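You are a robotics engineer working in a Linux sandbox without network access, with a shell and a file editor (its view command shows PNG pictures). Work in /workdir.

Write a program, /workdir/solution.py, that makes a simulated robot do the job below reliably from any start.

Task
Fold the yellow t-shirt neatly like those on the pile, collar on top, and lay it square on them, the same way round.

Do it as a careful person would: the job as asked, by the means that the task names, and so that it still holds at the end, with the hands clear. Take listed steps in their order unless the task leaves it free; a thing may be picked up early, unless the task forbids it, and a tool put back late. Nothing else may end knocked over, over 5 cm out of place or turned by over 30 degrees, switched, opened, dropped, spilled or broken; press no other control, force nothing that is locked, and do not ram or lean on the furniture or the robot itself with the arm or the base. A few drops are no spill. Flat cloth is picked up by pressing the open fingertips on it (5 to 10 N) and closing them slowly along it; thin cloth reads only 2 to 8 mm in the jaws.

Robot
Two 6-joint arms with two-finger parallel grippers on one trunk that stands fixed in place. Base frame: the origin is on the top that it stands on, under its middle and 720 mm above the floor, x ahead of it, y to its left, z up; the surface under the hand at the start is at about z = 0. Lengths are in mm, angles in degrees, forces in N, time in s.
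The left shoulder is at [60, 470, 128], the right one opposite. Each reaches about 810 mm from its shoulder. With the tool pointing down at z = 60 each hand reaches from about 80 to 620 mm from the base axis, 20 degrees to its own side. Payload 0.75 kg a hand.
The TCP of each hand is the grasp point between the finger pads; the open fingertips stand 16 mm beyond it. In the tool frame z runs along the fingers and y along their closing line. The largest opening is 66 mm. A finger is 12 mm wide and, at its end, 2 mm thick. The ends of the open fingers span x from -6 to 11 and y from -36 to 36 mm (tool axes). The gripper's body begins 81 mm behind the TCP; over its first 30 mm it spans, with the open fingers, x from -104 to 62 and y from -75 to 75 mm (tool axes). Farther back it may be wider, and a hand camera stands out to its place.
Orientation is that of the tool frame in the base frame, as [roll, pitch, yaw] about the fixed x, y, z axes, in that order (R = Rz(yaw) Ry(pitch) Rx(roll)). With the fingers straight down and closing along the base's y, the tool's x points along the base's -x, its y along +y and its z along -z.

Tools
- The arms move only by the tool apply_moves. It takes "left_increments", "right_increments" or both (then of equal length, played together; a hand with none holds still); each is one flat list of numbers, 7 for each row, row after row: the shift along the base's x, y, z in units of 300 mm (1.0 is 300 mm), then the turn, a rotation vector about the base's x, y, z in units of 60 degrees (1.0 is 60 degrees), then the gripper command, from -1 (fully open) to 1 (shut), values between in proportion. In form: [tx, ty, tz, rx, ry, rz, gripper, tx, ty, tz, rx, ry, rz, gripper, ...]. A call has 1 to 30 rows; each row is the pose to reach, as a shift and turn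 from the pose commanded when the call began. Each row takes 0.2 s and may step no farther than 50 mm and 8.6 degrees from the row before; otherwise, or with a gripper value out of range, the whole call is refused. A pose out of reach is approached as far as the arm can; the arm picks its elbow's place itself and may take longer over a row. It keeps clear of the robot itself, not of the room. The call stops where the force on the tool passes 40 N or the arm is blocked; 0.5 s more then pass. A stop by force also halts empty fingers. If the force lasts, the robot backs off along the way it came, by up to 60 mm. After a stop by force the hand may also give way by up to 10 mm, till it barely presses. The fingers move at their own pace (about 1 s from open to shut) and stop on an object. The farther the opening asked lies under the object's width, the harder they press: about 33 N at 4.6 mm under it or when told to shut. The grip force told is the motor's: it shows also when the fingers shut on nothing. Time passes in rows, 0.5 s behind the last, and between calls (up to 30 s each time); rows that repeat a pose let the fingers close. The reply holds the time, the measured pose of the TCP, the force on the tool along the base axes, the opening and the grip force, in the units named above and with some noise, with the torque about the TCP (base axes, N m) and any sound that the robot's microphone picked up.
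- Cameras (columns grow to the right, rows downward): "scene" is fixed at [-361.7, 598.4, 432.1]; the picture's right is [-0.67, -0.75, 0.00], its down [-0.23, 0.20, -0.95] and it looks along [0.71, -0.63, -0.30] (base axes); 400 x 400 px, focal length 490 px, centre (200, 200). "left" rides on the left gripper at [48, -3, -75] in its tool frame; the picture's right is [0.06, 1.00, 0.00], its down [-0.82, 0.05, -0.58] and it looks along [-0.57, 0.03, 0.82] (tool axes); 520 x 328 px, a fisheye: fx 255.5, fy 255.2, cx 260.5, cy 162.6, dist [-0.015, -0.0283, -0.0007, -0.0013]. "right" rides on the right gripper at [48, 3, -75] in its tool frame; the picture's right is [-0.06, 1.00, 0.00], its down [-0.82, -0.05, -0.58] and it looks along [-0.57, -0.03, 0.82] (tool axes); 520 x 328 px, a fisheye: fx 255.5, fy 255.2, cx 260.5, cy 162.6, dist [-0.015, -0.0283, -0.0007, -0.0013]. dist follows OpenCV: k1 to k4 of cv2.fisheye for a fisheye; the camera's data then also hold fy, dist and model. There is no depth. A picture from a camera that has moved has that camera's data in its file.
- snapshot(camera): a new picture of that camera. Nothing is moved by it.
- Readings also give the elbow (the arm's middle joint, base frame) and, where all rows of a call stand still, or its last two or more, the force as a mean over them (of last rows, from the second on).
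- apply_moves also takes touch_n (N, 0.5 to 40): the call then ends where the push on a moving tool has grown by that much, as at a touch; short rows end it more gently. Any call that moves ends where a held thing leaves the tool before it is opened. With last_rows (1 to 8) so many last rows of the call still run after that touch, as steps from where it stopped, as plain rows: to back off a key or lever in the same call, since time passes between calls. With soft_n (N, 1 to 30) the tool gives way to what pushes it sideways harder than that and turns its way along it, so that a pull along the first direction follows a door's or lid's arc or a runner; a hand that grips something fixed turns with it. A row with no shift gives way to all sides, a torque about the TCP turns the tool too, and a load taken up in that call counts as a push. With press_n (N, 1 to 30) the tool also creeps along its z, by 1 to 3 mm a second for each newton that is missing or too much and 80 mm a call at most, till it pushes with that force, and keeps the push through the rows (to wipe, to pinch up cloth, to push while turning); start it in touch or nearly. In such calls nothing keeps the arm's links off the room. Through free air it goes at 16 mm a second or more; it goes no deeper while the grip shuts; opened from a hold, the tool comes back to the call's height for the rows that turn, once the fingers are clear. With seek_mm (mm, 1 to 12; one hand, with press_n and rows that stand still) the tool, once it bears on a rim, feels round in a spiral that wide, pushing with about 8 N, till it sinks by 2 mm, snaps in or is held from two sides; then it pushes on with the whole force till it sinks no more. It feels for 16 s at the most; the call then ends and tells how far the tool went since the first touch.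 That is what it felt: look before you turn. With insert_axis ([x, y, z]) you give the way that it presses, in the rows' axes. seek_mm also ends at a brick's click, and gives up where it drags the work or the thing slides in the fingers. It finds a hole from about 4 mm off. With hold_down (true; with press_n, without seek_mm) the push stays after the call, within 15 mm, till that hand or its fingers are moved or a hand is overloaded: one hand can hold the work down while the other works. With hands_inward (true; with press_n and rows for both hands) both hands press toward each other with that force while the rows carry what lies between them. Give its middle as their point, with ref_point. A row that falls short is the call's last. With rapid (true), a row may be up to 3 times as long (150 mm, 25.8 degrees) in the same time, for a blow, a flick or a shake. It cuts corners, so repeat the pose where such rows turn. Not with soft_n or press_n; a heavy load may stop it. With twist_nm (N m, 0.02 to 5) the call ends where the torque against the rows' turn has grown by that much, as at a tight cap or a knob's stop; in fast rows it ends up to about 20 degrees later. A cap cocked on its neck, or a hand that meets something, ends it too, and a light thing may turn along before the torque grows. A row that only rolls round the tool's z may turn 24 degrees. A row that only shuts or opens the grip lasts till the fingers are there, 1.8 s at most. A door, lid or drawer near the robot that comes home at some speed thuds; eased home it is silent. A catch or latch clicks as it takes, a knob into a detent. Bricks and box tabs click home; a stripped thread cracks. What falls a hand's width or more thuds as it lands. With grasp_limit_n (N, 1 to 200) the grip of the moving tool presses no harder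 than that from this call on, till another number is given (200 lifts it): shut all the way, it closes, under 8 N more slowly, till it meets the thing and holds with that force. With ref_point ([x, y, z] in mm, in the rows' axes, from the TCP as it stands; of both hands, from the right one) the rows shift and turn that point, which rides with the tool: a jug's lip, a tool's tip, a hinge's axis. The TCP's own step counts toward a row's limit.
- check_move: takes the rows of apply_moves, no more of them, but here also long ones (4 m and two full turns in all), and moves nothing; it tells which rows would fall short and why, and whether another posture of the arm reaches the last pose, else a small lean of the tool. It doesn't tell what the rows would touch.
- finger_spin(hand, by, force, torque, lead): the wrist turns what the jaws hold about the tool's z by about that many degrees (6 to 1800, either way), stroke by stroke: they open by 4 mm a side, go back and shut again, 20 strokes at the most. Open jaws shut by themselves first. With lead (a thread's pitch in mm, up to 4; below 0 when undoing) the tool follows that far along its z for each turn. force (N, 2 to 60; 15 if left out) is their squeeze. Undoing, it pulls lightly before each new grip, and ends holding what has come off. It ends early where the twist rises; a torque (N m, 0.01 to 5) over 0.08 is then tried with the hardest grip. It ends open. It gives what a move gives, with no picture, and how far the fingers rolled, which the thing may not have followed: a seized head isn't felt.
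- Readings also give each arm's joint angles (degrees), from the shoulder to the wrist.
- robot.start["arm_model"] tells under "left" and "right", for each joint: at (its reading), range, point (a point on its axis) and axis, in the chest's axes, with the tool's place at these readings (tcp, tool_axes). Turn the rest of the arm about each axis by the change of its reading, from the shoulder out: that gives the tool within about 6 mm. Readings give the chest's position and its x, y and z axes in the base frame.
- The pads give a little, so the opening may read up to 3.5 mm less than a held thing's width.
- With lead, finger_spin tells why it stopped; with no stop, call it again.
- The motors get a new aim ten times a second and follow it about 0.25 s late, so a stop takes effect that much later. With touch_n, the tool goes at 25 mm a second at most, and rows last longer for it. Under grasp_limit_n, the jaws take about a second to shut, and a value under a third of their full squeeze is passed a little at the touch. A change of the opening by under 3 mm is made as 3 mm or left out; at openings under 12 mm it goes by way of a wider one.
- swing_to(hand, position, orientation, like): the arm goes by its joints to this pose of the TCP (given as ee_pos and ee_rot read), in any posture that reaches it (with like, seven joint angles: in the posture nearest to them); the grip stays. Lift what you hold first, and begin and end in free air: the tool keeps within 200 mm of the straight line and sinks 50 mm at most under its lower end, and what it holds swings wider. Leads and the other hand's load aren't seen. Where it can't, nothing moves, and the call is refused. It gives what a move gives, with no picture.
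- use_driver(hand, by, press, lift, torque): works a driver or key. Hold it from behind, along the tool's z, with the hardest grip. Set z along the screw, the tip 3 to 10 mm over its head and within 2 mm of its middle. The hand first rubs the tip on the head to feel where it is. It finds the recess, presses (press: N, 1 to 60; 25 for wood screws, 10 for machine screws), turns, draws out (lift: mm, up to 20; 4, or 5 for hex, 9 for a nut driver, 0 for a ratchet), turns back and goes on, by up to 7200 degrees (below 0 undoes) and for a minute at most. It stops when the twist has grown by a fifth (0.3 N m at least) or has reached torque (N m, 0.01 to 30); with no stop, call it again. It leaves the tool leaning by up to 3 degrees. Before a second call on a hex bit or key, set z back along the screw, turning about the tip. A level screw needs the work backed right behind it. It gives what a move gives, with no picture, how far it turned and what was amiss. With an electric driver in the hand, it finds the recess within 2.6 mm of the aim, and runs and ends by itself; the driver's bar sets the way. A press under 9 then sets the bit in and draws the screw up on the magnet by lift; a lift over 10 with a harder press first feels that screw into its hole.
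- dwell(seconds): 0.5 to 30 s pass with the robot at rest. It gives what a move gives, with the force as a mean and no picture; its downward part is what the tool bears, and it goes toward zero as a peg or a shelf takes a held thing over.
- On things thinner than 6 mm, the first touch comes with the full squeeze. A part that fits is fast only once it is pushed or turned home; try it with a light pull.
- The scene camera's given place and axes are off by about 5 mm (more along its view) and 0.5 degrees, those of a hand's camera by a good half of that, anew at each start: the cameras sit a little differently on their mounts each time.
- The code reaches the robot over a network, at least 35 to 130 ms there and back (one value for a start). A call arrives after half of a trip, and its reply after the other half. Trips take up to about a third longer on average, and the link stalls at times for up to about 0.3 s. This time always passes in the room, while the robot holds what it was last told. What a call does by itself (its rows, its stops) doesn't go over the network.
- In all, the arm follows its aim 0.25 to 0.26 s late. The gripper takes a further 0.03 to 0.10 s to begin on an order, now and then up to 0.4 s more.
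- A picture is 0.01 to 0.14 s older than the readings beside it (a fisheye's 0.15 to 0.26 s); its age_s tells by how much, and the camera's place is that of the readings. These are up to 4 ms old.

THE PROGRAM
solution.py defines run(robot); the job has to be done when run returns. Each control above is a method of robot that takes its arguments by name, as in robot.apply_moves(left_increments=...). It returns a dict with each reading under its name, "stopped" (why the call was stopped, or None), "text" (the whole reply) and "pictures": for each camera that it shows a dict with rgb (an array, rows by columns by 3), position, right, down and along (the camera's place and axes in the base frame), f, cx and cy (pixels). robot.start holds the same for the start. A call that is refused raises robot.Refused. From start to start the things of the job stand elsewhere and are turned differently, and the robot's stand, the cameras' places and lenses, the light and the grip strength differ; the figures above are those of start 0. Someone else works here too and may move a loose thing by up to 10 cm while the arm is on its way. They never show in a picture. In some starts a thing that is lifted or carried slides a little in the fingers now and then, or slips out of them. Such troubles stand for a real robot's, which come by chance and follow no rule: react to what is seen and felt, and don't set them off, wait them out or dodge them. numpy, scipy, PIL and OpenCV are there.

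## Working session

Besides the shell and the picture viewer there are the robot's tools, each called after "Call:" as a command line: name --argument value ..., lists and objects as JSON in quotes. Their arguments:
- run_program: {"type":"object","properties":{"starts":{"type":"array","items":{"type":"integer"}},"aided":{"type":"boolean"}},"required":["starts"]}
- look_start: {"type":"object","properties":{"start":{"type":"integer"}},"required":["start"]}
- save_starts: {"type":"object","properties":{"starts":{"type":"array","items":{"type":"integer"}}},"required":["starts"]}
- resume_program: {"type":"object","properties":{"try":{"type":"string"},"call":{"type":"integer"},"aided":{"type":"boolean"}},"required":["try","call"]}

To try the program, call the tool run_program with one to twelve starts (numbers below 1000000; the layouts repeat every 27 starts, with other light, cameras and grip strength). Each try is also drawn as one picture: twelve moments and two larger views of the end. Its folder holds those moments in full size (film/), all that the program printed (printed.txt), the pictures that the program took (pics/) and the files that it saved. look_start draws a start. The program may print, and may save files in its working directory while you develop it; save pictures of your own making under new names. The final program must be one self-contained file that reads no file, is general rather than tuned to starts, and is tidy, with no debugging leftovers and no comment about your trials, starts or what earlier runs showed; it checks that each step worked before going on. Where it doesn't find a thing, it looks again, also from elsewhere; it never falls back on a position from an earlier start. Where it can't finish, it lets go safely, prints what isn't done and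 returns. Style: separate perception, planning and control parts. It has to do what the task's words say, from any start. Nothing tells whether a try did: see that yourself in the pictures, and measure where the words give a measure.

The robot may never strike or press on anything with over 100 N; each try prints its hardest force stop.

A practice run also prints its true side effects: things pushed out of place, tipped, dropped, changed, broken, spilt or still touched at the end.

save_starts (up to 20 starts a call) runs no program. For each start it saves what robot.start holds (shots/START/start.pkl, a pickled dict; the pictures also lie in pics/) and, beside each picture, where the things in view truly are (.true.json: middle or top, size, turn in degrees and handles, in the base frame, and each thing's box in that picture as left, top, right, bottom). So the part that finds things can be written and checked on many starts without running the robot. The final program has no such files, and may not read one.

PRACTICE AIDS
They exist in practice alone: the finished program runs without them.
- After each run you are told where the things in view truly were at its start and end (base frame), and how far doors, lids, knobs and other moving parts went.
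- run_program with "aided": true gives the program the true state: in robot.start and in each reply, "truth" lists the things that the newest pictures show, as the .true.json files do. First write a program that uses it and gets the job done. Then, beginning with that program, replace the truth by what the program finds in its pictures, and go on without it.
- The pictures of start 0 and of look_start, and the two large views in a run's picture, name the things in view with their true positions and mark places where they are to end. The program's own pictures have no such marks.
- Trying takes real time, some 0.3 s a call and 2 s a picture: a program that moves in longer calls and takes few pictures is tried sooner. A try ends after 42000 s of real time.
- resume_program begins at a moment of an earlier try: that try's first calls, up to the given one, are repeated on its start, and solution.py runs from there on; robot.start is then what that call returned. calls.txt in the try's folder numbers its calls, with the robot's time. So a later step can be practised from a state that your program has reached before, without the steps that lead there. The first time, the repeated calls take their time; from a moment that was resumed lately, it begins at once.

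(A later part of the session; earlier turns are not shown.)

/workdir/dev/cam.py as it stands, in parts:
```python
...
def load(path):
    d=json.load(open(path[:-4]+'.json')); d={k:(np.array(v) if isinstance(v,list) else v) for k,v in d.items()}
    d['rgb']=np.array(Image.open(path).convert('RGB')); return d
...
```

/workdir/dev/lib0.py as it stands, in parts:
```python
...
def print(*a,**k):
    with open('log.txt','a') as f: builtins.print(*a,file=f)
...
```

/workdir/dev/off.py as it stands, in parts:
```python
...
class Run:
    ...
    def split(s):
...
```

```bash
cd /workdir; for s in 137 150; do echo == $s; awk '/ON PILE/{p=1} p' runs/036_start$s/log.txt | grep -v "^  pile" | cut -c1-150 | head -62; done
```

```text
== 137
ON PILE [-11.1  11.5   1.1] 207x228 f0.90 g4/18 s4.6 None
PLACE the shirt's edges do not lie over those of the pile
Starting again: the shirt's edges do not lie over those of the pile
STEP drag call 290 real 4510
Trailing the shirt from a corner
  shift [ 0.3 -0.2]
  [294] t=357.5 real 47 l [ 297.3 -140.5   63.1] F[ 3.  -4.4  1. ] w46.1 
  [295] t=359.3 real 70 l [ 296.7 -140.6   62.6] F[ 1.1 -0.8 -0.2] w0.0 
Setback: the fingers caught too little cloth
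  [297] t=361.2 real 66 l [ 296.7 -142.4  134.8] F[ 0.1 -0.2 -2.4] w45.7 r [ 337.7 -377.6  293.8] F[2.3 1.3 0.8] w65.9 
STEP drag call 320 real 4855
Trailing the shirt from a corner
  shift [-4.3 -7.3]
  [324] t=400.5 real 27 l [  99.2 -122.2   68.7] F[ 0.2 -4.7  1.7] w45.7 
  [325] t=402.8 real 123 l [  98.6 -121.2   66.4] F[-0.1 -4.7  1.7] w4.0 
  [327] t=405.6 real 130 l [ 89.1 -44.3 318.4] F[-1.8  1.5 -3.3] w4.0 
  [329] t=408.0 real 134 l [247.9  -2.2 529.4] F[-1.7  5.9 -7.2] w4.0 
  [331] t=412.5 real 193 l [557.2 342.2  24.7] F[-6.8  1.1  1.1] w4.0 
  [333] t=414.2 real 50 l [559.2 343.5  79.4] F[-0.6  0.  -1.5] w45.7 
STEP drag call 356 real 5665
Trailing the shirt from a corner
  shift [-0.2 -0.1]
  [359] t=447.0 real 15 l [339.6 178.1  21.4] F[ 0.  -0.6  1.7] w45.7 
  [360] t=452.6 real 159 l [339.2 179.1  19.1] F[ 0.  -0.6  1.8] w4.3 
  [362] t=455.1 real 88 l [263.3 171.2 319.6] F[-1.5  5.  -4.8] w4.3 
  [364] t=458.1 real 94 l [256.5   7.3 529.3] F[-1.9  5.7 -8. ] w4.3 
  [366] t=462.6 real 157 l [561.8 351.4  24.7] F[-8.   1.8  1. ] w4.3 
  [368] t=464.3 real 37 l [563.6 351.6  79.7] F[-1.2  0.3 -2.6] w45.7 
STEP lay_by_ends call 391 real 6337
Laying it out by two corners
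  shift [-4.1 -4.7]
  shift [0.6 1.6]
  [395] t=498.9 real 16 l [564.2 352.5  20.2] F[ 2.3 -0.5  1.5] w45.7 r [323.7 -15.   17.3] F[-0.4  1.3  1.8] w46.1 
  [396] t=500.3 real 42 l [563.8 352.5  18.6] F[ 0.1 -0.3  2.4] w3.2 r [322.7 -15.2  17. ] F[-1.6 -0.3  2.7] w2.2 
  [398] t=504.2 real 114 l [207.4 294.5 361.9] F[ 2.  -2.   2.9] w3.2 r [ 206.2 -150.5  359.2] F[2.7 5.2 4.7] w2.2 
  [400] t=508.7 real 148 l [585.8 287.9  24.7] F[-9.7  3.9 -0.4] w3.2 r [ 588.6 -149.1   23.3] F[-1.7  0.2  1.2] w2.2 
  [402] t=510.6 real 51 l [585.7 288.8  78.2] F[-1.   0.2 -2.1] w46.4 r [ 586.  -151.1   66. ] F[-2.5 -1.3 -1.7] w46.4 
STEP lay_by_hem call 413 real 6783
Laying it out by its hem
  shift [-2.9  0.4]
  shift [-1.9 -2.1]
  [418] t=534.2 real 16 l [278.1 218.7  18.4] F[0.5 0.9 7.4] w45.7 r [272.7 -77.7  19. ] F[ 0.3 -0.8  5.5] w46.1 
  [419] t=535.4 real 46 l [288.5 206.3  18.4] F[-3.2  4.5 14.5] w2.9 r [281.1 -63.4  18.6] F[-2.6 -3.6  6.8] w2.2 
  [423] t=536.5 real 25 l [288.7 206.1  18.4] F[-4.2  5.5 13.2] w2.9 r [281.3 -63.3  18.6] F[-3.5 -4.6  7.8] w2.2 
  [427] t=541.7 real 128 l [360.4 377.3 446.9] F[-1.9  0.  -2.5] w2.9 r [138.1 219.  426. ] F[-0.9 -8.7 -3.7] w2.2 
  [431] t=547.0 real 169 l [581.1 -13.3  20.8] F[-8.2  8.3  1.1] w2.9 r [ 359.  -150.3   25.1] F[ 4.7  4.4 -0.8] w2.2 
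  [435] t=549.1 real 54 l [583.5 -12.5  74.1] F[-0.1  0.4 -2.7] w45.7 r [ 358.7 -150.9   78.8] F[ 0.1 -0.1 -2.4] w46.4 
STEP lay_by_ends call 448 real 7345
Laying it out by two corners
  shift [ 1.3 -1.4]
  shift [ 2.1 -0.9]
  [453] t=574.5 real 22 l [520.9 289.4  17.3] F[ 0.8 -0.1  4.4] w45.7 r [594.1 -28.   15.1] F[-0.9 -1.6  4.1] w46.1 
  [454] t=576.5 real 60 l [521.4 289.5  17.2] F[-2.   1.   4.3] w3.2 r [593.6 -26.6  14.5] F[-0.8 -0.9  4.1] w2.5 
  [456] t=581.0 real 131 l [212.  242.4 361.2] F[ 1.7 -4.3  3.8] w3.2 r [205.8 -99.3 358.9] F[2.1 7.9 4.7] w2.2 
  [458] t=585.3 real 121 l [589.1 234.4  23.8] F[-10.7   3.6  -0.5] w3.2 r [585.1 -96.9  23. ] F[-8.2 -4.7  0.2] w2.2 
  [460] t=587.4 real 45 l [590.6 237.5  74.5] F[-7.   3.5 -2.6] w46.1 r [ 586.5 -100.1   77.5] F[ 0.9  0.8 -2.6] w46.1 
STEP lay_by_hem call 471 real 7804
Laying it out by its hem
  shift [ 0.  -9.1]
  shift [ 2.4 -4. ]
  [476] t=616.1 real 17 l [ 309.8 -171.8   73.3] F[ 0.2 -1.9  2.1] w46.1 r [ 596.7 -100.    18.5] F[0.3 1.1 3.7] w46.1 
  [477] t=617.3 real 35 l [ 311.2 -157.5   53.4] F[  2.6 -12.9  -0.9] w0.0 r [590.6 -87.7  18.2] F[-6.5 -5.2  4.4] w2.9 
== 150
ON PILE [-2.9  2.1  3.7] 197x236 f0.90 g8/15 s4.8 None
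PLACE OK
Starting again: forced
STEP drag call 280 real 4227
Trailing the shirt from a corner
  shift [ 4.4 12.2]
  [284] t=325.0 real 49 l [ 279.1 -168.3   46.4] F[ 3.6 -8.3 -0.1] w46.0 
  [285] t=325.8 real 35 l [ 278.8 -168.    44.7] F[  5.2 -11.2   0.2] w46.0 
  [286] t=326.6 real 42 l [ 279.  -167.5   44.1] F[  4.9 -11.3   0.5] w46.0 
  [287] t=327.4 real 41 l [ 279.1 -167.5   44.2] F[  6.2 -11.2   0.1] w46.0 
  [288] t=328.1 real 43 l [ 279.2 -167.4   44.3] F[  5.  -11.2   0.6] w46.0 
  [289] t=329.6 real 65 l [ 279.3 -167.1   44. ] F[ 2.6 -6.3 -0.1] w0.0 
Setback: the fingers caught too little cloth
  [291] t=331.6 real 76 l [ 281.3 -170.8  129.8] F[ 0.4 -0.6 -2. ] w46.4 r [ 337.  -374.6  292.8] F[2.6 1.  2.1] w65.5 
STEP drag call 314 real 4734
Trailing the shirt from a corner
  shift [ 0.4 -2.4]
  [318] t=370.6 real 28 l [  93.  -162.8   69.5] F[0.5 0.4 1.1] w46.0 
  [319] t=376.2 real 258 l [  92.9 -161.3   65.7] F[-0.7  5.7  1. ] w6.9 
  [321] t=379.1 real 114 l [ 95.3 -71.9 316.5] F[-0.5 -1.  -3.3] w6.5 
  [323] t=381.4 real 90 l [255.3  -0.1 525.3] F[ 0.5 -1.6 -0.8] w6.3 
  [325] t=385.9 real 169 l [563.9 347.1  26. ] F[-6.8  0.6  2.7] w6.3 
  [327] t=387.7 real 57 l [565.1 349.8  78.1] F[-0.2 -0.8 -1.5] w46.2 
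STEP drag call 350 real 5585
Trailing the shirt from a corner
  shift [ 2.7 -1. ]
  [353] t=421.2 real 51 l [452.  238.9  27.4] F[-3.4  2.  16. ] w45.6 
  [354] t=423.0 real 90 l [457.6 243.1  27. ] F[-0.9  1.7 13.9] w3.4 
  [356] t=425.5 real 112 l [384.6 252.8 315.1] F[-4.5  3.6 -3.7] w2.9 
  [358] t=428.4 real 95 l [258.9   5.2 527.2] F[-2.   5.7 -6.5] w2.9 
  [360] t=432.8 real 172 l [567.3 348.1  26.3] F[-7.   1.3  3.8] w2.9 
  [362] t=434.8 real 67 l [569.2 351.4  77.2] F[ 0.   0.7 -2.6] w46.2 
STEP drag call 385 real 6335
Trailing the shirt from a corner
  shift [ 1.4 -5.4]
  [388] t=468.3 real 21 l [447.1 335.3  16.1] F[-6.8  2.1  7.6] w46.0 
  [389] t=473.9 real 169 l [449.  334.6  16.1] F[-1.9  0.7  8.6] w4.2 
  [391] t=476.4 real 73 l [356.1 294.5 316.7] F[-4.3  2.2 -2.9] w4.0 
  [393] t=479.5 real 73 l [259.1   1.8 531.3] F[-2.2  4.8 -7.3] w3.8 
  [395] t=484.0 real 124 l [563.5 348.4  23. ] F[-6.7  1.5  0.5] w3.6 
  [397] t=485.9 real 34 l [566.4 348.4  76.8] F[ 0.1  0.  -3. ] w45.4 
STEP lay_by_ends call 408 real 6898
Laying it out by two corners
  shift [-2.2 -1.6]
  shift [3.4 3.4]
  [413] t=510.2 real 16 l [554.4 340.8  16.5] F[-0.7 -0.9  7. ] w45.6 r [299.1 -28.4  20.3] F[ 0.3  1.6 14.1] w45.6 
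  [414] t=512.2 real 55 l [555.6 339.3  16.2] F[ 1.2 -1.5  7.5] w3.8 r [305.3 -30.9  20.2] F[ 2.1 -1.2 12.3] w2.9 
  [416] t=516.0 real 109 l [210.2 296.5 358.2] F[ 2.9 -2.7  2.8] w3.6 r [ 206.9 -147.4  358.3] F[3.1 5.5 4.3] w2.7 
  [418] t=520.3 real 149 l [587.8 290.9  23.5] F[-8.6  2.8 -0.3] w3.6 r [ 590.5 -149.1   23. ] F[-10.1  -5.5  -0.3] w2.7 
  [420] t=522.2 real 51 l [588.5 291.2  78.8] F[-0.4 -0.2 -2.3] w46.2 r [ 592.5 -148.6   77. ] F[-7.1 -4.6 -0.9] w45.4 
STEP lay_by_hem call 431 real 7354
Laying it out by its hem
  shift [-1.5  0.3]
  shift [-2.4  0.2]
  [436] t=545.8 real 15 l [293.8 223.3  17.4] F[ 0.5 -0.4  7.4] w45.8 r [276.9 -62.5  21. ] F[ 0.7  1.1 12. ] w45.6 
  [437] t=547.5 real 54 l [304.4 211.4  17.3] F[-2.4  4.2 11.3] w2.9 r [287.6 -49.2  21.1] F[-1.9 -4.6 10.1] w4.2 
  [441] t=548.5 real 26 l [304.5 211.3  17.3] F[-3.5  4.2 10.8] w2.9 r [287.7 -49.2  21.1] F[-2.6 -4.1 10.3] w4.2 
  [445] t=553.6 real 126 l [349.5 368.  443.4] F[ 3.9 -3.   5.6] w2.7 r [135.5 200.2 431.4] F[ -0.9 -10.   -5.7] w3.1 
  [449] t=558.8 real 121 l [586.2 -12.3  23.4] F[-7.5  7.   2.6] w2.7 r [ 371.5 -155.6   24.3] F[ 4.8  4.5 -0.9] w3.1 
  [453] t=561.3 real 55 l [587.3 -12.1  75.1] F[ 3.9 -2.4 -2.3] w45.8 r [ 370.1 -157.    78.4] F[ 1.4 -0.4 -3.2] w46.2 
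STEP lay_by_ends call 466 real 7865
Laying it out by two corners
```

View /workdir/runs/036_start150/film.png

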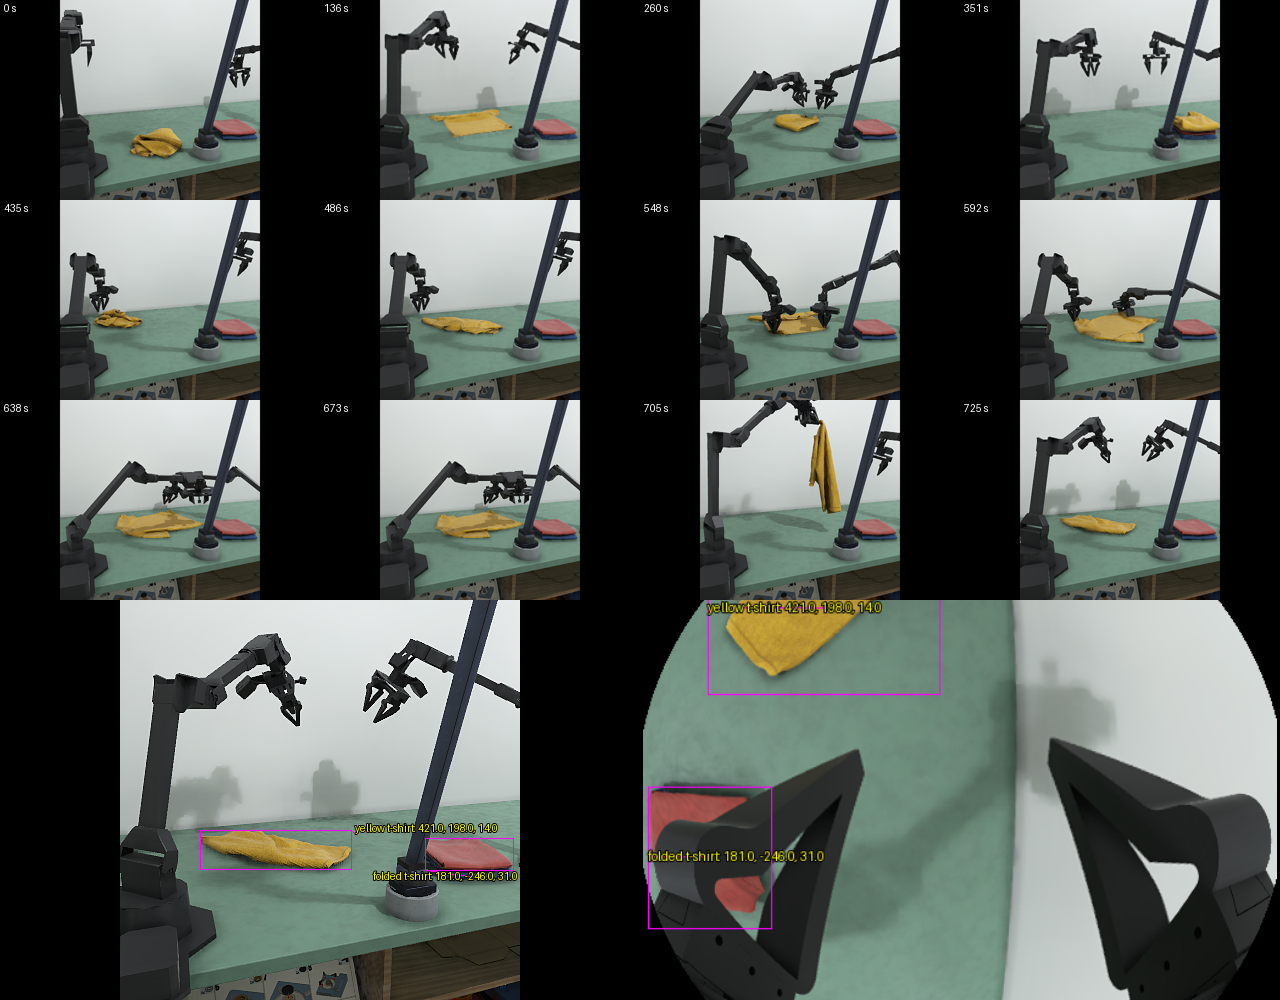

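```bash
cd /workdir; cat > /tmp/seq.py <<'E'
import sys,glob,re
S={'Trailing the shirt':'D','Laying it out by two':'E','Laying it out by its hem':'H','Folding in a side':'s','Folding it in half':'h','Laying it on the pile':'P','Drawing it':'N','Starting again':'\n      R:','Setback':'!','It measures':'=','Not done':'X','The yellow':'OK'}
for d in sorted(glob.glob('/workdir/runs/%s_start*'%sys.argv[1])):
    f=d+'/log.txt' if glob.glob(d+'/log.txt') else d+'/printed.txt'
    o=''
    try: L=open(f).read().splitlines()
    except: continue
    for l in L:
        for k,v in S.items():
            if l.startswith(k):
                o+=v
                if v=='!': o+='('+l[9:].replace('the ','')[:14]+')'
                if 'R:' in v: o+='['+l[16:].replace('the ','').replace('folded shirt ','')[:26]+'] '
                if v=='=': o+=' '.join(re.findall(r'\d+',l))+' '
    n=int(d.split('start')[-1]); print(n,'L%d'%(n%27),o)
E
python3 /tmp/seq.py 034; echo; python3 /tmp/seq.py 036
```

```text
108 L0 DEHssh
      R:[measures 214 by 234 mm] DEEHEH!(a hand fell sh)H!(a hand fell sh)HEHsshP=182 236 16 OK
109 L1 DEHssh
      R:[is lumpy] DEHDEHsshP=188 223 10 OK
113 L5 DEHEHEHsshP=194 222 6 OK
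114 L6 DEHsshP
120 L12 DEHsshP=188 236 7 OK
122 L14 DEHEHsshP
      R:[measures 238 by 195 mm] DEEEHss!(hands cannot r)DEEHEHssh
      R:[measures 241 by 221 mm] DEEHEEHEEEEDEEEDEX
127 L19 DEHsshP=192 244 15 OK
129 L21 DEHsshP
130 L22 DEHsshP
      R:[is not square] DEHssh
      R:[measures 235 by 229 mm] DEHDEHsshP
      R:[is not square] DEHsshP=198 222 10 OK
132 L24 DEHsshP=191 230 12 OK
133 L25 DEHsshP=207 224 11 OK
134 L26 DEHsshP
      R:[is not square] DEHssh
      R:[measures 236 by 227 mm] DEHsshP
      R:[is not square] DEHssh
      R:[measures 212 by 218 mm] DEEEDEEEHsshP=186 226 6 OK

137 L2 DEHsshP
      R:[shirt's edges do not lie o] D!(fingers caught)DDEHEH!(fingers caught)H!(fingers caught)DE
142 L7 DEHsshP
      R:[forced] DEHDEHD
144 L9 DEHsshP
      R:[forced] DEHDEEH
149 L14 DEHEHsshN!(fingers caught)P
      R:[measures 216 by 201 mm] D!(cloth slipped )DEEED
150 L15 DEHsshP
      R:[forced] D!(fingers caught)DDDEHEH!(fingers caught)H!(fingers caught)D
152 L17 DEHEHssh
      R:[is lumpy] DEEEHs
156 L21 DEHsshP
      R:[forced] DEHDEHD
157 L22 DEHssh
      R:[is not square] DEEEHssh
176 L14 DEHssh
      R:[is lumpy] DEEEHss!(hands cannot r)D
203 L14 DEHsshN!(fingers caught)P
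      R:[measures 206 by 190 mm] DEEHDEE
230 L14 DEHsshN!(fingers caught)P
      R:[measures 216 by 195 mm] DEHssh
      R:[measures 229 by 229 mm] D
257 L14 DEHssh
      R:[measures 211 by 230 mm] DEDEHEHs
```

```bash
cd /workdir; for d in runs/036_start*; do echo "${d##*start}: $(grep -hE '^ packet|^ON PILE|^loft' $d/log.txt | cut -c1-70 | tr '\n' '|')"; done; ls cache | head -30; sed -n 1,200p dev/off.py
```

```text
137:  packet [399.3  61.  293.7] 182x227 f0.94 g1/7 s2.7 None|loft 46.0|ON PILE [-11.1  11.5   1.1] 207x228 f0.90 g4/18 s4.6 None|
142:  packet [400.1  60.9 292.7] 178x218 f0.93 g1/6 s3.1 None|loft 46.0|ON PILE [-1.3  8.4  5.8] 186x220 f0.90 g3/14 s4.0 None|
144:  packet [406.   52.9 296.7] 192x232 f0.91 g2/8 s4.1 None|loft 46.0|ON PILE [-8.9  8.2  2.1] 194x234 f0.91 g3/9 s4.8 None|
149:  packet [310.7 -22.4 271.8] 197x241 f0.91 g4/8 s5.0 None|loft 40.0| packet [312.5 -25.  270. ] 200x235 f0.89 g6/16 s3.9 None|loft 42.0|ON PILE [ 9.4 16.7 -1.6] 216x201 f0.83 g8/25 s16.4 the folded shirt me|
150:  packet [414.3  50.7 302.2] 192x229 f0.91 g4/12 s3.3 None|loft 46.0|ON PILE [-2.9  2.1  3.7] 197x236 f0.90 g8/15 s4.8 None|
152:  packet [405.7  62.6 298.2] 189x235 f0.91 g3/10 s4.0 None|loft 50.0|
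156:  packet [377.   48.1 283.8] 186x224 f0.91 g3/13 s4.1 None|loft 44.0|ON PILE [-0.7 11.6  4. ] 198x216 f0.91 g2/11 s5.2 None|
157:  packet [401.1  67.8 293.1] 200x225 f0.88 g3/25 s2.3 the folded shirt | packet [395.1  66.4 288.6] 180x216 f0.93 g1/4 s3.8 None|loft 40.0|
176:  packet [318.1 -37.4 264.1] 205x236 f0.88 g3/20 s3.8 None|loft 50.0|
203:  packet [296.2 -38.4 261.6] 200x215 f0.91 g8/12 s4.4 None|loft 40.0| packet [299.5 -39.2 260. ] 195x211 f0.90 g5/11 s3.5 None|loft 38.0|ON PILE [-2.3  9.7  0.3] 206x190 f0.88 g7/13 s2.8 the folded shirt mea|
230:  packet [323.3 -42.4 261.4] 199x226 f0.90 g5/15 s5.1 None|loft 46.0| packet [324.2 -42.4 260.5] 196x224 f0.90 g5/15 s4.6 None|loft 44.0|ON PILE [ 2.6 13.1  0.7] 216x195 f0.87 g5/23 s3.8 the folded shirt mea| packet [330.7 -57.  260.1] 229x229 f0.82 g10/46 s2.4 the folded shirt|
257:  packet [335.8 -23.9 262.9] 211x230 f0.85 g16/37 s5.1 the folded shirt|
34_108.pkl
34_109.pkl
34_113.pkl
34_114.pkl
34_120.pkl
34_122.pkl
34_127.pkl
34_129.pkl
34_130.pkl
34_132.pkl
34_133.pkl
34_134.pkl
"""rebuild views of a run from its saved pictures"""
import sys,glob,os,pickle,re; sys.path.insert(0,'/workdir/dev')
from core import *
import cam
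from cam import tile,save
from t1 import jr
from rv import Top
np.set_printoptions(precision=1,suppress=True,linewidth=200)
def mounts(s):
    S=pickle.load(open(f'/workdir/shots/{s}/start.pkl','rb')); out={}
    for h in HANDS:
        v=View(Arm(h),S['pictures'][h],jr(h,S)); out[h]=(v.mount_place,v.mount_axes)
    return out
def joints(h,p,m):
    A=np.array([p[k] for k in ('right','down','along')]); tool=np.linalg.solve(A,m[1])
    u,_,vt=np.linalg.svd(tool); tool=u@vt
    return inverse(h,p['position']-tool@m[0],tool)
def groups(run):
    """lists of (number, hand) between gaps"""
    F=sorted((int(os.path.basename(f).split('_')[0]),os.path.basename(f).split('_')[1][:-4]) for f in glob.glob(run+'/pics/*.png'))
    return [f for f in F if f[0]>0]
class Run:
    def __init__(s,n,st):
        s.n,s.st=n,st; s.dir=f'/workdir/runs/{n:03d}_start{st}'; s.m=mounts(st); s.arms={h:Arm(h) for h in HANDS}
        s.files=groups(s.dir); s.cache=f'/workdir/cache/{n}_{st}.pkl'
        s.C=pickle.load(open(s.cache,'rb')) if os.path.exists(s.cache) else None
        if s.C is None:
            V=[s.raw(f) for f in s.files[:20]]; calibrate(s.arms,V); pile,top=find_pile(V)
            s.C=dict(errors={h:s.arms[h].errors for h in HANDS},ref=table_texture(V),walls=find_walls(V),pile=tuple(pile),top=top,play={f:v.play for f,v in zip(s.files,V)})
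            s.store()
        for h in HANDS: s.arms[h].errors=s.C['errors'][h]
        s.room=Room(); s.room.walls=s.C['walls']; s.room.pile=Box(*s.C['pile']); s.room.pile_top=s.C['top']
        s.placement=choose_placement(s.room,s.room.pile.width-BULGE)
        s.split()
    def store(s): pickle.dump(s.C,open(s.cache,'wb'))
    def pic(s,f): return cam.load(f'{s.dir}/pics/{f[0]:03d}_{f[1]}.png')
    def raw(s,f):
        p=s.pic(f); return View(s.arms[f[1]],p,joints(f[1],p,s.m[f[1]]))
    def view(s,f,reg=True):
        v=s.raw(f)
        if f in s.C['play']: v.play=s.C['play'][f]
        elif reg: register(v,s.C['ref']); s.C['play'][f]=v.play
        return v
    def split(s):
        import json
        s.looks=[]; first=None
        for f in s.files[20:]:
            pos=np.array(json.load(open(f'{s.dir}/pics/{f[0]:03d}_{f[1]}.json'))['position'])
            if first is None: first=pos
            if f[1]=='left' and length(pos-first)<45: s.looks.append(dict(files=[],hover=[]))
            s.looks[-1]['hover' if pos[2]<225 else 'files'].append(f)
        s.steps=[l.strip() for l in open(s.dir+'/printed.txt')]
        acts=[l for l in s.steps if re.match('Trail|Laying|Folding',l)]; i=0
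        for k in s.looks:
            k['next']=''
            if k['hover'] and i<len(acts): k['next']=acts[i]; i+=1
    def views(s,i):
        k=s.looks[i]
        if 'V' not in k: k['V']=[s.view(f) for f in k['files']]; s.store()
        return k['V']
def upright(V,B,h,half=150,res=1.15,power=4):
    X,Y=np.meshgrid(np.arange(-half,half,res),np.arange(half,-half,-res)); P=at_height(B.place(np.stack([X,Y],-1)),h); acc=tot=0
    for v in V:
        rgb,o=v.sample(P,v.picture['rgb'],v.open); w=(v.weight(P)**power*(o>.99))[...,None]; acc=acc+rgb*w; tot=tot+w
    return np.ascontiguousarray((acc/(tot+1e-30)).astype(np.uint8)),lambda l:(int((l[0]+half)/res),int((half-l[1])/res))
SHORT={'Trailing the shirt from a corner':'drag','Laying it out by two corners':'ends','Laying it out by its hem':'hem','Folding in a side':'side','Folding it in half':'half','Laying it on the pile':'pile','':'-'}
if __name__=='__main__':
    n=int(sys.argv[1])
    for st in map(int,sys.argv[2:]):
        R=Run(n,st)
        for i in range(len(R.looks)): R.views(i); del R.looks[i]['V']
        p=R.room.pile; print(st,p.centre,round(p.heading),round(p.width),round(p.length),R.room.pile_top,R.placement.frame.centre,R.placement.frame.heading,' '.join(f"{i}:{SHORT[k['next']]}({len(k['files'])})" for i,k in enumerate(R.looks)),flush=True)
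```

```bash
cd /workdir; for s in 149 203 230; do echo == $s; grep -A9 "Drawing it" runs/036_start$s/log.txt | cut -c1-190 | head -14; done; cat dev/dry.py
```

```text
== 149
Drawing it nearer
  shift [ 0.8 -1.4]
  [299] t=445.2 real 18 l [307.9  74.2  20.1] F[-1.6  0.2 11.8] w60.2 
  [300] t=447.1 real 71 l [309.6  57.7  19.1] F[-0.9  3.7  7.3] w5.0 
  [303] t=448.1 real 32 l [309.6  57.9  19.2] F[-1.5  4.3  6.7] w5.0 
Setback: the fingers caught too little cloth
  [306] t=451.0 real 123 l [312.6  49.6  70.8] F[ 3.5 -4.4 -1.6] w46.0 r [ 341.2 -388.5  292. ] F[2.1 2.  2.2] w65.5 
  pile [ 0.4 -1.6  1.1]
 packet [312.5 -25.  270. ] 200x235 f0.89 g6/16 s3.9 None
loft 42.0
== 203
Drawing it nearer
  shift [-0.6 -2.9]
  [239] t=340.7 real 24 l [314.3  42.6  20.3] F[-1.4  0.8  5.3] w60.1 
  [240] t=342.4 real 68 l [315.8  26.8  19.2] F[-1.4  4.4  5.9] w5.5 
  [243] t=343.4 real 31 l [315.8  26.8  19.3] F[-1.8  5.3  4. ] w4.4 
Setback: the fingers caught too little cloth
  [246] t=346.0 real 90 l [320.7  18.7  75.1] F[ 5.  -5.6 -0.4] w46.0 r [ 339.8 -388.4  293.1] F[3.1 1.  1.4] w65.6 
  pile [-0.4 -0.3  0. ]
 packet [299.5 -39.2 260. ] 195x211 f0.90 g5/11 s3.5 None
loft 38.0
== 230
Drawing it nearer
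  shift [-0.4 -1.7]
  [243] t=353.9 real 19 l [340.   45.4  22.6] F[-0.4 -0.5  1. ] w59.8 
  [244] t=355.6 real 67 l [338.2  29.9  21. ] F[-2.5  4.3  3.2] w4.3 
  [247] t=356.5 real 45 l [338.3  29.6  21. ] F[-1.4  2.5  3.5] w4.3 
Setback: the fingers caught too little cloth
  [250] t=359.1 real 99 l [342.9  23.   80.6] F[ 2.9 -3.9 -0.8] w45.6 r [ 340.8 -386.9  291.4] F[2.3 1.9 2.5] w66.0 
  pile [-0.   0.1  0.8]
 packet [324.2 -42.4 260.5] 196x224 f0.90 g5/15 s4.6 None
loft 44.0
from sim import *
from t1 import mosaic,px
import traceback,rec,os,builtins
exec(open('/workdir/src/z_a.py').read(),core.__dict__)
core.dump=lambda x:None; core.print=lambda *a:None if a[0] in('STEP','  shift') else builtins.print(*a)
def dry(i,noise=(8,8,2),pics=None):
    R=Sim(i); rng=np.random.default_rng(i); R.n=0; R.t0=time.time(); R.Y=None; R.tag=''
    job=core.Dev(R); carry=job.hands.carry; T=[time.time()]
    def c(plan,outline):
        cpu=time.time()-T[0]; t0,a0=R.t,R.awake; carry(plan,outline); n=R.tag; d=''
        for h,p in plan.paths.items():
            q=job.hands.arms[h].joints(*p); ln=np.degrees(np.arccos(np.clip(-p.tools[:,2,2],-1,1))); sk=wrap(2*(heading(p.tools[0][:,1])-plan.grips[h].closing))/2
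            d+=f' {h[0]} {plan.grips[h].point.round()} skew {sk:.0f} lean {ln[0]:.0f}/{ln.max():.0f}/{ln[plan.rests[-2]]:.0f} top {p.tips[:,2].max():.0f}'
        print(i,n,f'cpu {cpu:.1f} sim {R.t-t0:.1f} awake {R.awake-a0:.1f}',d)
        if pics is not None:
            im=mosaic(outline.views,3)
            for h,p in plan.paths.items():
                col=(255,0,0) if h=='left' else (0,0,255)
                cv2.polylines(im,[np.array([px(x[:2]) for x in p.tips])],False,col)
                for r in plan.rests[:-1]:
                    a=p.tips[r,:2]; y=p.tools[r][:2,1]; x=p.tools[r][:2,0]; cv2.line(im,px(a-23*y),px(a+23*y),(255,255,255),2); cv2.line(im,px(a),px(a+25*x),(0,0,0))
            pics.append(im[30:,60:-60])
        if n=='drag':
            R.z=3.; R.neck=None; a=plan.paths['left'].tips[-1,:2]; tw=heading(a-[260,-10])
            R.poly=[Box(a,tw,0,0).place(np.array([[0,14],[25,-20],[60,-200],[30,-440],[-50,-430],[-130,-330],[-70,-200],[-25,-20]])*[-1,1])]
        elif n=='lay_by_ends':
            a,b=[plan.paths[h].tips[-1,:2] for h in HANDS]
            R.set_shape(Shape((a+b)/2-[108,0]+rng.normal(size=2)*noise[:2],rng.normal()*noise[2],[(90,100)]))
        elif n=='lay_by_hem':
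            p=job.placement; R.shape=Shape(p.frame.centre+rng.normal(size=2)*noise[:2],p.frame.heading+rng.normal()*noise[2]); R.set_shape(R.shape); R.neck=None
        elif n=='fold_side':
            R.shape=R.shape.folded_along([(-2.,86.),(182.,86.)][len(R.shape.folds)]); R.set_shape(R.shape); R.neck=None
        elif n=='fold_half':
            f=R.shape.frame; g=Shape(f.place([0,95]),f.heading,R.shape.folds+[(90.,-10.)]); R.set_shape(g); R.neck=Box.around(GRID[R.poly[0]],f.heading+180)
        elif n=='lay_on_pile':
            b=R.pile; R.poly=[b.place(np.array([[1,1],[1,-1],[-1,-1],[-1,1]])*[b.width/2,b.length/2])]; R.z=R.top+14; R.neck=b
        T[0]=time.time()
    job.hands.carry=c
    core.script(job,R)
    print(i,'total sim',round(R.t),'awake',round(R.awake))
    return R,job
if __name__=='__main__':
    pics=[]
    for i in sys.argv[1:]: dry(int(i),pics=pics)
    save(tile(pics[:9],3),'a')
```

```bash
cd /workdir; sed -n 1,200p dev/sim.py | cut -c1-220; ls /tmp/*.py | tr '\n' ' '; for d in runs/036_start*; do echo "${d##*start}: $(head -1 $d/log.txt)"; done
```

```text
"""rendering stand-in for dry runs: perfect kinematics, paper-like shirt set by the harness"""
import sys,pickle,json,time,copy; sys.path.insert(0,'/workdir/dev')
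from core import *
import core
from cam import rays,tile,save
np.set_printoptions(precision=1,suppress=True,linewidth=200)
def full(h,q):
    s=-SIDE[h]; q=q*[s,1,1,s,1,s]; return list(np.insert(q,2,0.))
class Sim:
    class Refused(Exception): pass
    def __init__(s,i):
        s.start=pickle.load(open(f'/workdir/shots/{i}/start.pkl','rb'))
        arms,V,s.pile,s.top,s.walls=pickle.load(open(f'/tmp/cal_{i}.pkl','rb'))
        s.mount={v.arm.hand:v for v in V[:2]}
        s.poly=[Outline(V,3.).points]; s.z=3.; s.neck=None
        rng=np.random.default_rng(i); s.tex=blur(rng.normal(size=(700,900)),2.); s.tex/=s.tex.std()
        s.q={h:np.delete(s.start[h+'_joint angles'],2)*[-SIDE[h],1,1,-SIDE[h],1,-SIDE[h]] for h in HANDS}
        s.cmd={h:(tcp(forward(h,s.q[h])),forward(h,s.q[h]).tool) for h in HANDS}; s.w={h:66. for h in HANDS}; s.t=0; s.arm={h:Arm(h) for h in HANDS}
        s.room=Room(); s.room.walls=(s.walls[0][5:-5],s.walls[1][5:-5]); s.room.pile,s.room.pile_top=s.pile,s.top
        s.trace=[]; s.awake=0
        uv=np.moveaxis(np.mgrid[0:328,0:520],0,-1)[...,::-1]
        s.rays={h:rays({**v.picture,'right':[1,0,0],'down':[0,1,0],'along':[0,0,1]},uv) for h,v in s.mount.items()}
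        s.fing={h:np.all([~v.open for v in V if v.arm.hand==h],0) for h in HANDS}
    def reply(s):
        r={'stopped':None,'text':'','time_s':round(s.t,1),'pictures':{}}
        for h in HANDS: r[h+'_joint angles']=full(h,s.q[h]); r[h+'_grip_width']=s.w[h]; r[h+'_wrist_force']=[0,0,0]; r[h+'_ee_pos']=list(tcp(forward(h,s.q[h])))
        return r
    def apply_moves(s,**a):
        M={h:np.array(a[h+'_increments']).reshape(-1,7) for h in HANDS if h+'_increments' in a}
        n=len(next(iter(M.values()))); assert 1<=n<=30 and all(len(m)==n for m in M.values()); o=dict(s.cmd)
        worst=99; mg=99
        for k in range(n):
            for h,m in M.items():
                p=o[h][0]+m[k,:3]*300; R=rotation(m[k,3:6]*60)@o[h][1]
                assert length(p-s.cmd[h][0])<50 and length(rotation_between(s.cmd[h][1],R))<8.6,(length(p-s.cmd[h][0]),length(rotation_between(s.cmd[h][1],R)))
                assert -1<=m[k,6]<=1
                s.cmd[h]=(p,R); tip=p+16*R[:,2]; tip[2]=max(tip[2],s.room.surface(tip[:2])-1)
                s.q[h]=inverse(h,tip,R); w=33*(1-m[k,6]); s.w[h]=max(w,7.)
                if s.t>3: mg=min(mg,joint_margin(s.q[h]))
            B=[forward(h,s.q[h]) for h in HANDS]
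            worst=min(worst,gap_between(*B,max(s.w.values()))-28,*(s.room.clearance(b,s.w[h])+6 for h,b in zip(HANDS,B)))
            s.trace.append((s.t,{h:forward(h,s.q[h]) for h in HANDS},dict(s.w)))
        dt=.2*n+.6; s.t+=dt
        if min(s.w.values())<60: s.awake+=dt
        if worst<0 or mg<-3: print(f'   !! t={s.t:.1f} clearance {worst:.0f} margin {mg:.0f}')
        return s.reply()
    def swing_to(s,**a): s.t+=1; return s.reply()
    def snapshot(s,camera):
        if camera=='scene': return {'pictures':{}}
        v=s.mount[camera]; rd=forward(camera,s.q[camera]); tr=s.arm[camera].links(s.q[camera])
        pic={**v.picture,'position':rd.tip+rd.tool@v.mount_place}
        pic['right'],pic['down'],pic['along']=v.mount_axes@rd.tool.T
        P=tr.tip+tr.tool@v.mount_place; D=s.rays[camera]@(v.mount_axes@tr.tool.T); D[...,2]=np.minimum(D[...,2],-1e-3)
        at=lambda z:(P+D*((z-P[2])/D[...,2])[...,None])[...,:2]
        G=at(0); im=np.array([110,150,120.])*(1+.03*lookup(s.tex,(G+[400,900])/2))[...,None]
        im[(s.room.wall_distance(G[::4,::4])<0).repeat(4,0).repeat(4,1)]=200
        def neck(B,G,top):
            L=B.local(G); return (np.abs(L[...,0])<50)&(np.abs(L[...,1]-top+62-42*np.abs(L[...,0]/58)**2.6)<2.5)
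        G=at(s.top-10); im[s.pile.distance(G)<0]=[200,90,80]; G=at(s.top); im[neck(s.pile,G,s.pile.length/2)]=[150,65,60]
        m=np.zeros((420,512),np.uint8)
        for p in s.poly:
            cv2.fillPoly(m,[(to_cells(p)[:,::-1]*16).astype(np.int32)],1,shift=4) if p.dtype!=bool else np.copyto(m,1,where=p)
        G=at(s.z); im[lookup(m.astype(float),to_cells(G))>.5]=[215,165,50]
        if s.neck is not None: im[neck(s.neck,at(s.z+10),s.neck.length/2)]=[160,120,35]
        im[s.fing[camera]]=45
        pic['rgb']=np.clip(im+np.random.normal(0,1.5,im.shape),0,255).astype(np.uint8); s.t+=.1
        return {'pictures':{camera:pic}}
    def set_shape(s,shape): s.poly=[shape.distance(GRID,SHIRT)<0]; s.z=[3,6,10,16][len(shape.folds)]
/tmp/all.py /tmp/b1.py /tmp/b2.py /tmp/b3.py /tmp/b4.py /tmp/c0.py /tmp/c1.py /tmp/c2.py /tmp/c3.py /tmp/c4.py /tmp/c5.py /tmp/cov.py /tmp/cov2.py /tmp/d122.py /tmp/d122b.py /tmp/d122c.py /tmp/d14.py /tmp/e.py /tmp/e1.py /tmp/e2.py /tmp/e29.py /tmp/e3.py /tmp/e30.py /tmp/e31.py /tmp/e32.py /tmp/e33.py /tmp/e4.py /tmp/e5.py /tmp/e6.py /tmp/e7.py /tmp/ed1.py /tmp/ed2.py /tmp/f.py /tmp/f1.py /tmp/f2.py /tmp/f3.py /tmp/f4.py /tmp/fin.py /tmp/fl.py /tmp/g.py /tmp/g1.py /tmp/g2.py /tmp/g3.py /tmp/g4.py /tmp/gh.py /tmp/h.py /tmp/h1.py /tmp/h2.py /tmp/h3.py /tmp/h5.py /tmp/hg.py /tmp/hm.py /tmp/k0.py /tmp/k1.py /tmp/k2.py /tmp/k3.py /tmp/k4.py /tmp/k5.py /tmp/k6.py /tmp/k7.py /tmp/k8.py /tmp/l1.py /tmp/l14.py /tmp/l14b.py /tmp/l14c.py /tmp/l14d.py /tmp/lag.py /tmp/lag2.py /tmp/lay.py /tmp/lf.py /tmp/m1.py /tmp/m2.py /tmp/m3.py /tmp/mkplans.py /tmp/n1.py /tmp/nw.py /tmp/p.py /tmp/p1.py /tmp/pat.py /tmp/pat2.py /tmp/pk.py /tmp/pl.py /tmp/pm.py /tmp/pr.py /tmp/pr2.py /tmp/q1.py /tmp/q2.py /tmp/q3.py /tmp/q4.py /tmp/q5.py /tmp/r1.py /tmp/reg.py /tmp/reg2.py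 /tmp/s1.py /tmp/s2.py /tmp/seq.py /tmp/sq.py /tmp/st.py /tmp/st2.py /tmp/t.py /tmp/t1x.py /tmp/t3.py /tmp/t4.py /tmp/t5.py /tmp/t6.py /tmp/t7.py /tmp/t8.py /tmp/t9.py /tmp/u1.py /tmp/v1.py /tmp/w.py /tmp/x1.py /tmp/z1.py /tmp/z2.py /tmp/z3.py 137: pile [ 169.5 -217.9  -13.3  180.1  219.1] 38.0 placement (array([384.,  76.]), np.float64(120.0))
142: pile [ 103.5 -239.8   -1.9  180.2  219.8] 38.0 placement (array([376.,  84.]), np.float64(117.5))
144: pile [ 154.9 -216.4  -10.9  182.   218.9] 38.0 placement (array([384.,  84.]), np.float64(117.5))
149: pile [  -6.5 -174.6  -10.1  181.   219.5] 41.0 placement (array([296.,   4.]), np.float64(90.0))
150: pile [ 178.1 -250.    -9.9  181.   220.8] 38.0 placement (array([384.,  68.]), np.float64(122.5))
152: pile [  60.3 -222.    -3.7  179.5  218.5] 41.0 placement (array([376.,  84.]), np.float64(117.5))
156: pile [  55.2 -249.5   -7.5  181.7  218.6] 38.0 placement (array([360.,  60.]), np.float64(110.0))
157: pile [  73.  -259.1   -6.8  179.1  218.8] 41.0 placement (array([376.,  84.]), np.float64(117.5))
176: pile [  -6.  -175.2  -10.   180.5  218.1] 41.0 placement (array([296.,   4.]), np.float64(90.0))
203: pile [  -5.4 -173.3  -10.9  179.7  215.6] 44.0 placement (array([296.,   4.]), np.float64(90.0))
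230: pile [  -6.8 -173.1  -10.5  180.3  219.3] 41.0 placement (array([296.,   4.]), np.float64(90.0))
257: pile [  -4.8 -174.1  -10.8  178.7  215.4] 44.0 placement (array([296.,   4.]), np.float64(90.0))
```

```bash
cd /workdir; cat /tmp/l14c.py | cut -c1-200; echo ------; cat /tmp/l14d.py | cut -c1-200; ls /tmp/cal_* | tr '\n' ' '
```

```text
import sys; sys.path.insert(0,'/tmp')
from l14 import *
for name,arms,room,O,B0 in cases():
    if name==113: continue
    PL=Planner(arms,room); print(name,B0.centre,round(B0.heading),round(B0.width))
    for d in (70.,110.,150.):
      sh=-d*unit(B0.heading); B=B0._replace(centre=B0.centre+sh)
      grips={h:O.side_grip(B0,-SIDE[h],73.) for h in HANDS}; grips={h:g._replace(point=g.point+sh) for h,g in grips.items()}
      for skew in (10.,):
        for dodge in (0,15,25,35,45,55):
            try: P=PL.carry({h:grips[h]._replace(skew=skew) for h in HANDS},stacking(room,grips,B,dodge,0.)); print(' ',d,skew,dodge,desc(P,B,room),flush=True); break
            except Unreachable: pass
------
import sys,time; sys.path.insert(0,'/tmp')
from l14 import *
import pl
class R: pass
for name,arms,room,O,B in cases():
    R.arms,R.room,R.placement=arms,room,None; J=pl.job(R); t=time.time(); pl.last.clear(); J.lay_on_pile(O,B); P=J.hands.plan
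    print(name,J.tries,pl.last,f'{time.time()-t:.0f}s',{h:(g.point.round(),round(g.closing)) for h,g in P.grips.items()},P.rests,desc(P,B,room),[p.tips[P.rests[1]].round() for p in P.paths.values()])ls: cannot access '/tmp/cal_*': No such file or directory
```

```bash
cd /workdir; ls shots | tr '\n' ' '; echo; cat /tmp/l14.py | cut -c1-220; cat /tmp/pl.py | cut -c1-220; python3 - <<'E'
import pickle,numpy as np
np.set_printoptions(precision=0,suppress=True,linewidth=200)
for s in (122,108,113,130):
    C=pickle.load(open(f'/workdir/cache/34_{s}.pkl','rb')); print(s,C['pile'],C['top'],C['walls'][1][::6])
E
ls shots/14 shots/14/pics; cat shots/14/pics/*scene.true.json | head -40
```

```text
0 1 10 108 109 11 113 114 12 120 122 127 129 13 130 132 133 134 14 15 16 17 18 19 2 20 21 22 23 24 25 26 27 28 29 3 4 5 54 55 6 7 8 9 
import sys; sys.path.insert(0,'/workdir/dev')
from off import *
import rv,core
def cases():
    for st in (122,113):
        R=Run(34,st); i=[i for i,k in enumerate(R.looks) if SHORT[k['next']]=='pile'][0]
        O=Outline(R.views(i),14.); yield st,R.arms,R.room,O,Box.around(O.points,R.placement.frame.heading+180)
    for r in ('028_start41','032_start68'):
        k=[k for k in rv.looks('/workdir/runs/'+r) if k['before']=='fold_half'][-1]; V=rv.views(k); room=Room(); room.walls=k['walls']; room.pile=Box(*k['pile']); room.pile_top=k['top']
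        O=Outline(V,14.); yield r,{v.arm.hand:v.arm for v in V},room,O,Box.around(O.points,k['shape'][0][1]+180)
def desc(P,B,room):
    out=''
    fr=lambda B,t:B.local(B.centre+np.degrees(np.arcsin(length(t[:2,2])))*t[:2,2]/(length(t[:2,2])+1e-9))
    for h,(tips,tools) in P.paths.items():
        e=P.rests[-2]; out+=f" {h[0]} {fr(B,tools[0]).round()}>{fr(room.pile,tools[P.rests[-3]]).round()}>{fr(room.pile,tools[e]).round()} cl {wrap(2*(heading(tools[0][:2,1])-B.heading-90))/2:.0f}"
    return out
if __name__=='__main__':
  for name,arms,room,O,B in cases():
    if name==113: continue
    PL=Planner(arms,room); grips={h:O.side_grip(B,-SIDE[h],BELOW_COLLAR) for h in HANDS}; print(name,B.centre,round(B.heading),room.pile.centre)
    for dodge in (0,15,30,45):
        for back in (.5,.35,.2,.1,0.):
            try: P=PL.carry({h:grips[h]._replace(skew=30.) for h in HANDS},stacking(room,grips,B,dodge,back,0.)); print(' ',dodge,back,desc(P,B,room),flush=True); break
            except Unreachable: pass
import sys; sys.path.insert(0,'/workdir/dev')
from off import *
import core
class FakeHands:
    def __init__(s,R): s.planner=Planner(R.arms,R.room); s.plan=None
    def carry(s,plan,outline): s.plan=plan
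def job(R):
    J=Job.__new__(Job); J.room=R.room; J.hands=FakeHands(R); J.placement=R.placement; J.shapes,J.held,J.misses=[],[],[]; J.lays=J.tries=0; J.leeway=1; return J
last={}
_s=core.stacking
def st(room,grips,packet,dodge,comb): last.update(dodge=dodge,comb=comb,skew=grips['left'].skew); return _s(room,grips,packet,dodge,comb)
core.stacking=st
_l=core.laying
def ly(room,grips,ends,toward,hang,drag,*a): last.update(drag=drag); return _l(room,grips,ends,toward,hang,drag,*a)
core.laying=ly
import builtins
core.print=lambda *a:None
if __name__=='__main__':
  for s in map(int,sys.argv[2:]):
    R=Run(int(sys.argv[1]),s); J=job(R)
    for i,k in enumerate(R.looks):
        if SHORT[k['next']]=='pile':
            O=Outline(R.views(i),14.); K=Packet(O,R.placement.frame.heading+180,R.room.pile); J.lay_on_pile(O,K.box); P=J.hands.plan; out=''
            for h,(tips,tools) in P.paths.items():
                e=P.rests[-2]; fr=lambda B,t:B.local(B.centre+np.degrees(np.arcsin(length(t[:2,2])))*t[:2,2]/(length(t[:2,2])+1e-9))
                out+=f" {h[0]} lean {fr(K.box,tools[0]).round()} -> {fr(R.room.pile,tools[e]).round()} cl {wrap(2*(heading(tools[0][:2,1])-K.box.heading-90))/2:.0f}>{wrap(2*(heading(tools[e][:2,1])-R.room.pile.heading-90
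            print(s,i,last['skew'],last['dodge'],out,flush=True)
        if SHORT[k['next']]=='hem' and i<4:
            O=Outline(R.views(i),3.); hem=spread_hem(O); J.held=[1,2]; J.lay_by_hem(O,hem); print(s,i,'hem drag',last['drag'])
122 (array([  -6., -176.]), -9.771240234375, np.float64(179.7636665700058), np.float64(217.92358192465764)) 41.0 [640. 743. 813. 848. 846. 808. 734. 630. 628. 734. 807. 845. 846. 811. 741. 638.]
108 (array([ 153., -218.]), 27.701696395874023, np.float64(178.95115762882563), np.float64(219.73462601554428)) 38.0 [640. 774. 873. 935. 956. 937. 876. 777. 782. 881. 941. 960. 937. 874. 773. 638.]
113 (array([  53., -174.]), -13.168914794921875, np.float64(181.88324807860374), np.float64(217.56901564305466)) 38.0 [640. 754. 835. 879. 885. 854. 784. 681. 679. 781. 850. 882. 876. 832. 751. 638.]
130 (array([  74., -260.]), -5.7876434326171875, np.float64(181.4078772574834), np.float64(222.32252395026487)) 38.0 [640. 765. 856. 910. 924. 899. 834. 734. 723. 824. 889. 915. 902. 850. 760. 638.]
shots/14:
pics
start.pkl

shots/14/pics:
000_left.json
000_left.png
000_left.true.json
000_right.json
000_right.png
000_right.true.json
000_scene.json
000_scene.png
000_scene.true.json
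{"time_s": 0.0, "things": [{"name": "yellow t-shirt", "centre": [41.0, 182.0, 22.0], "corners": [[151.0, 167.0, 11.0], [39.0, 311.0, 5.0], [-67.0, 212.0, 15.0], [5.0, 94.0, 17.0]], "top_z": 65.0, "own_corners": [[-14.0, 182.0, 3.0], [48.0, 186.0, 2.0], [46.0, 112.0, 1.0], [49.0, 305.0, 2.0]], "lies_open": 0.22, "neck": [98.0, 195.0, 2.0], "box": [39, 256, 130, 308]}]}
```

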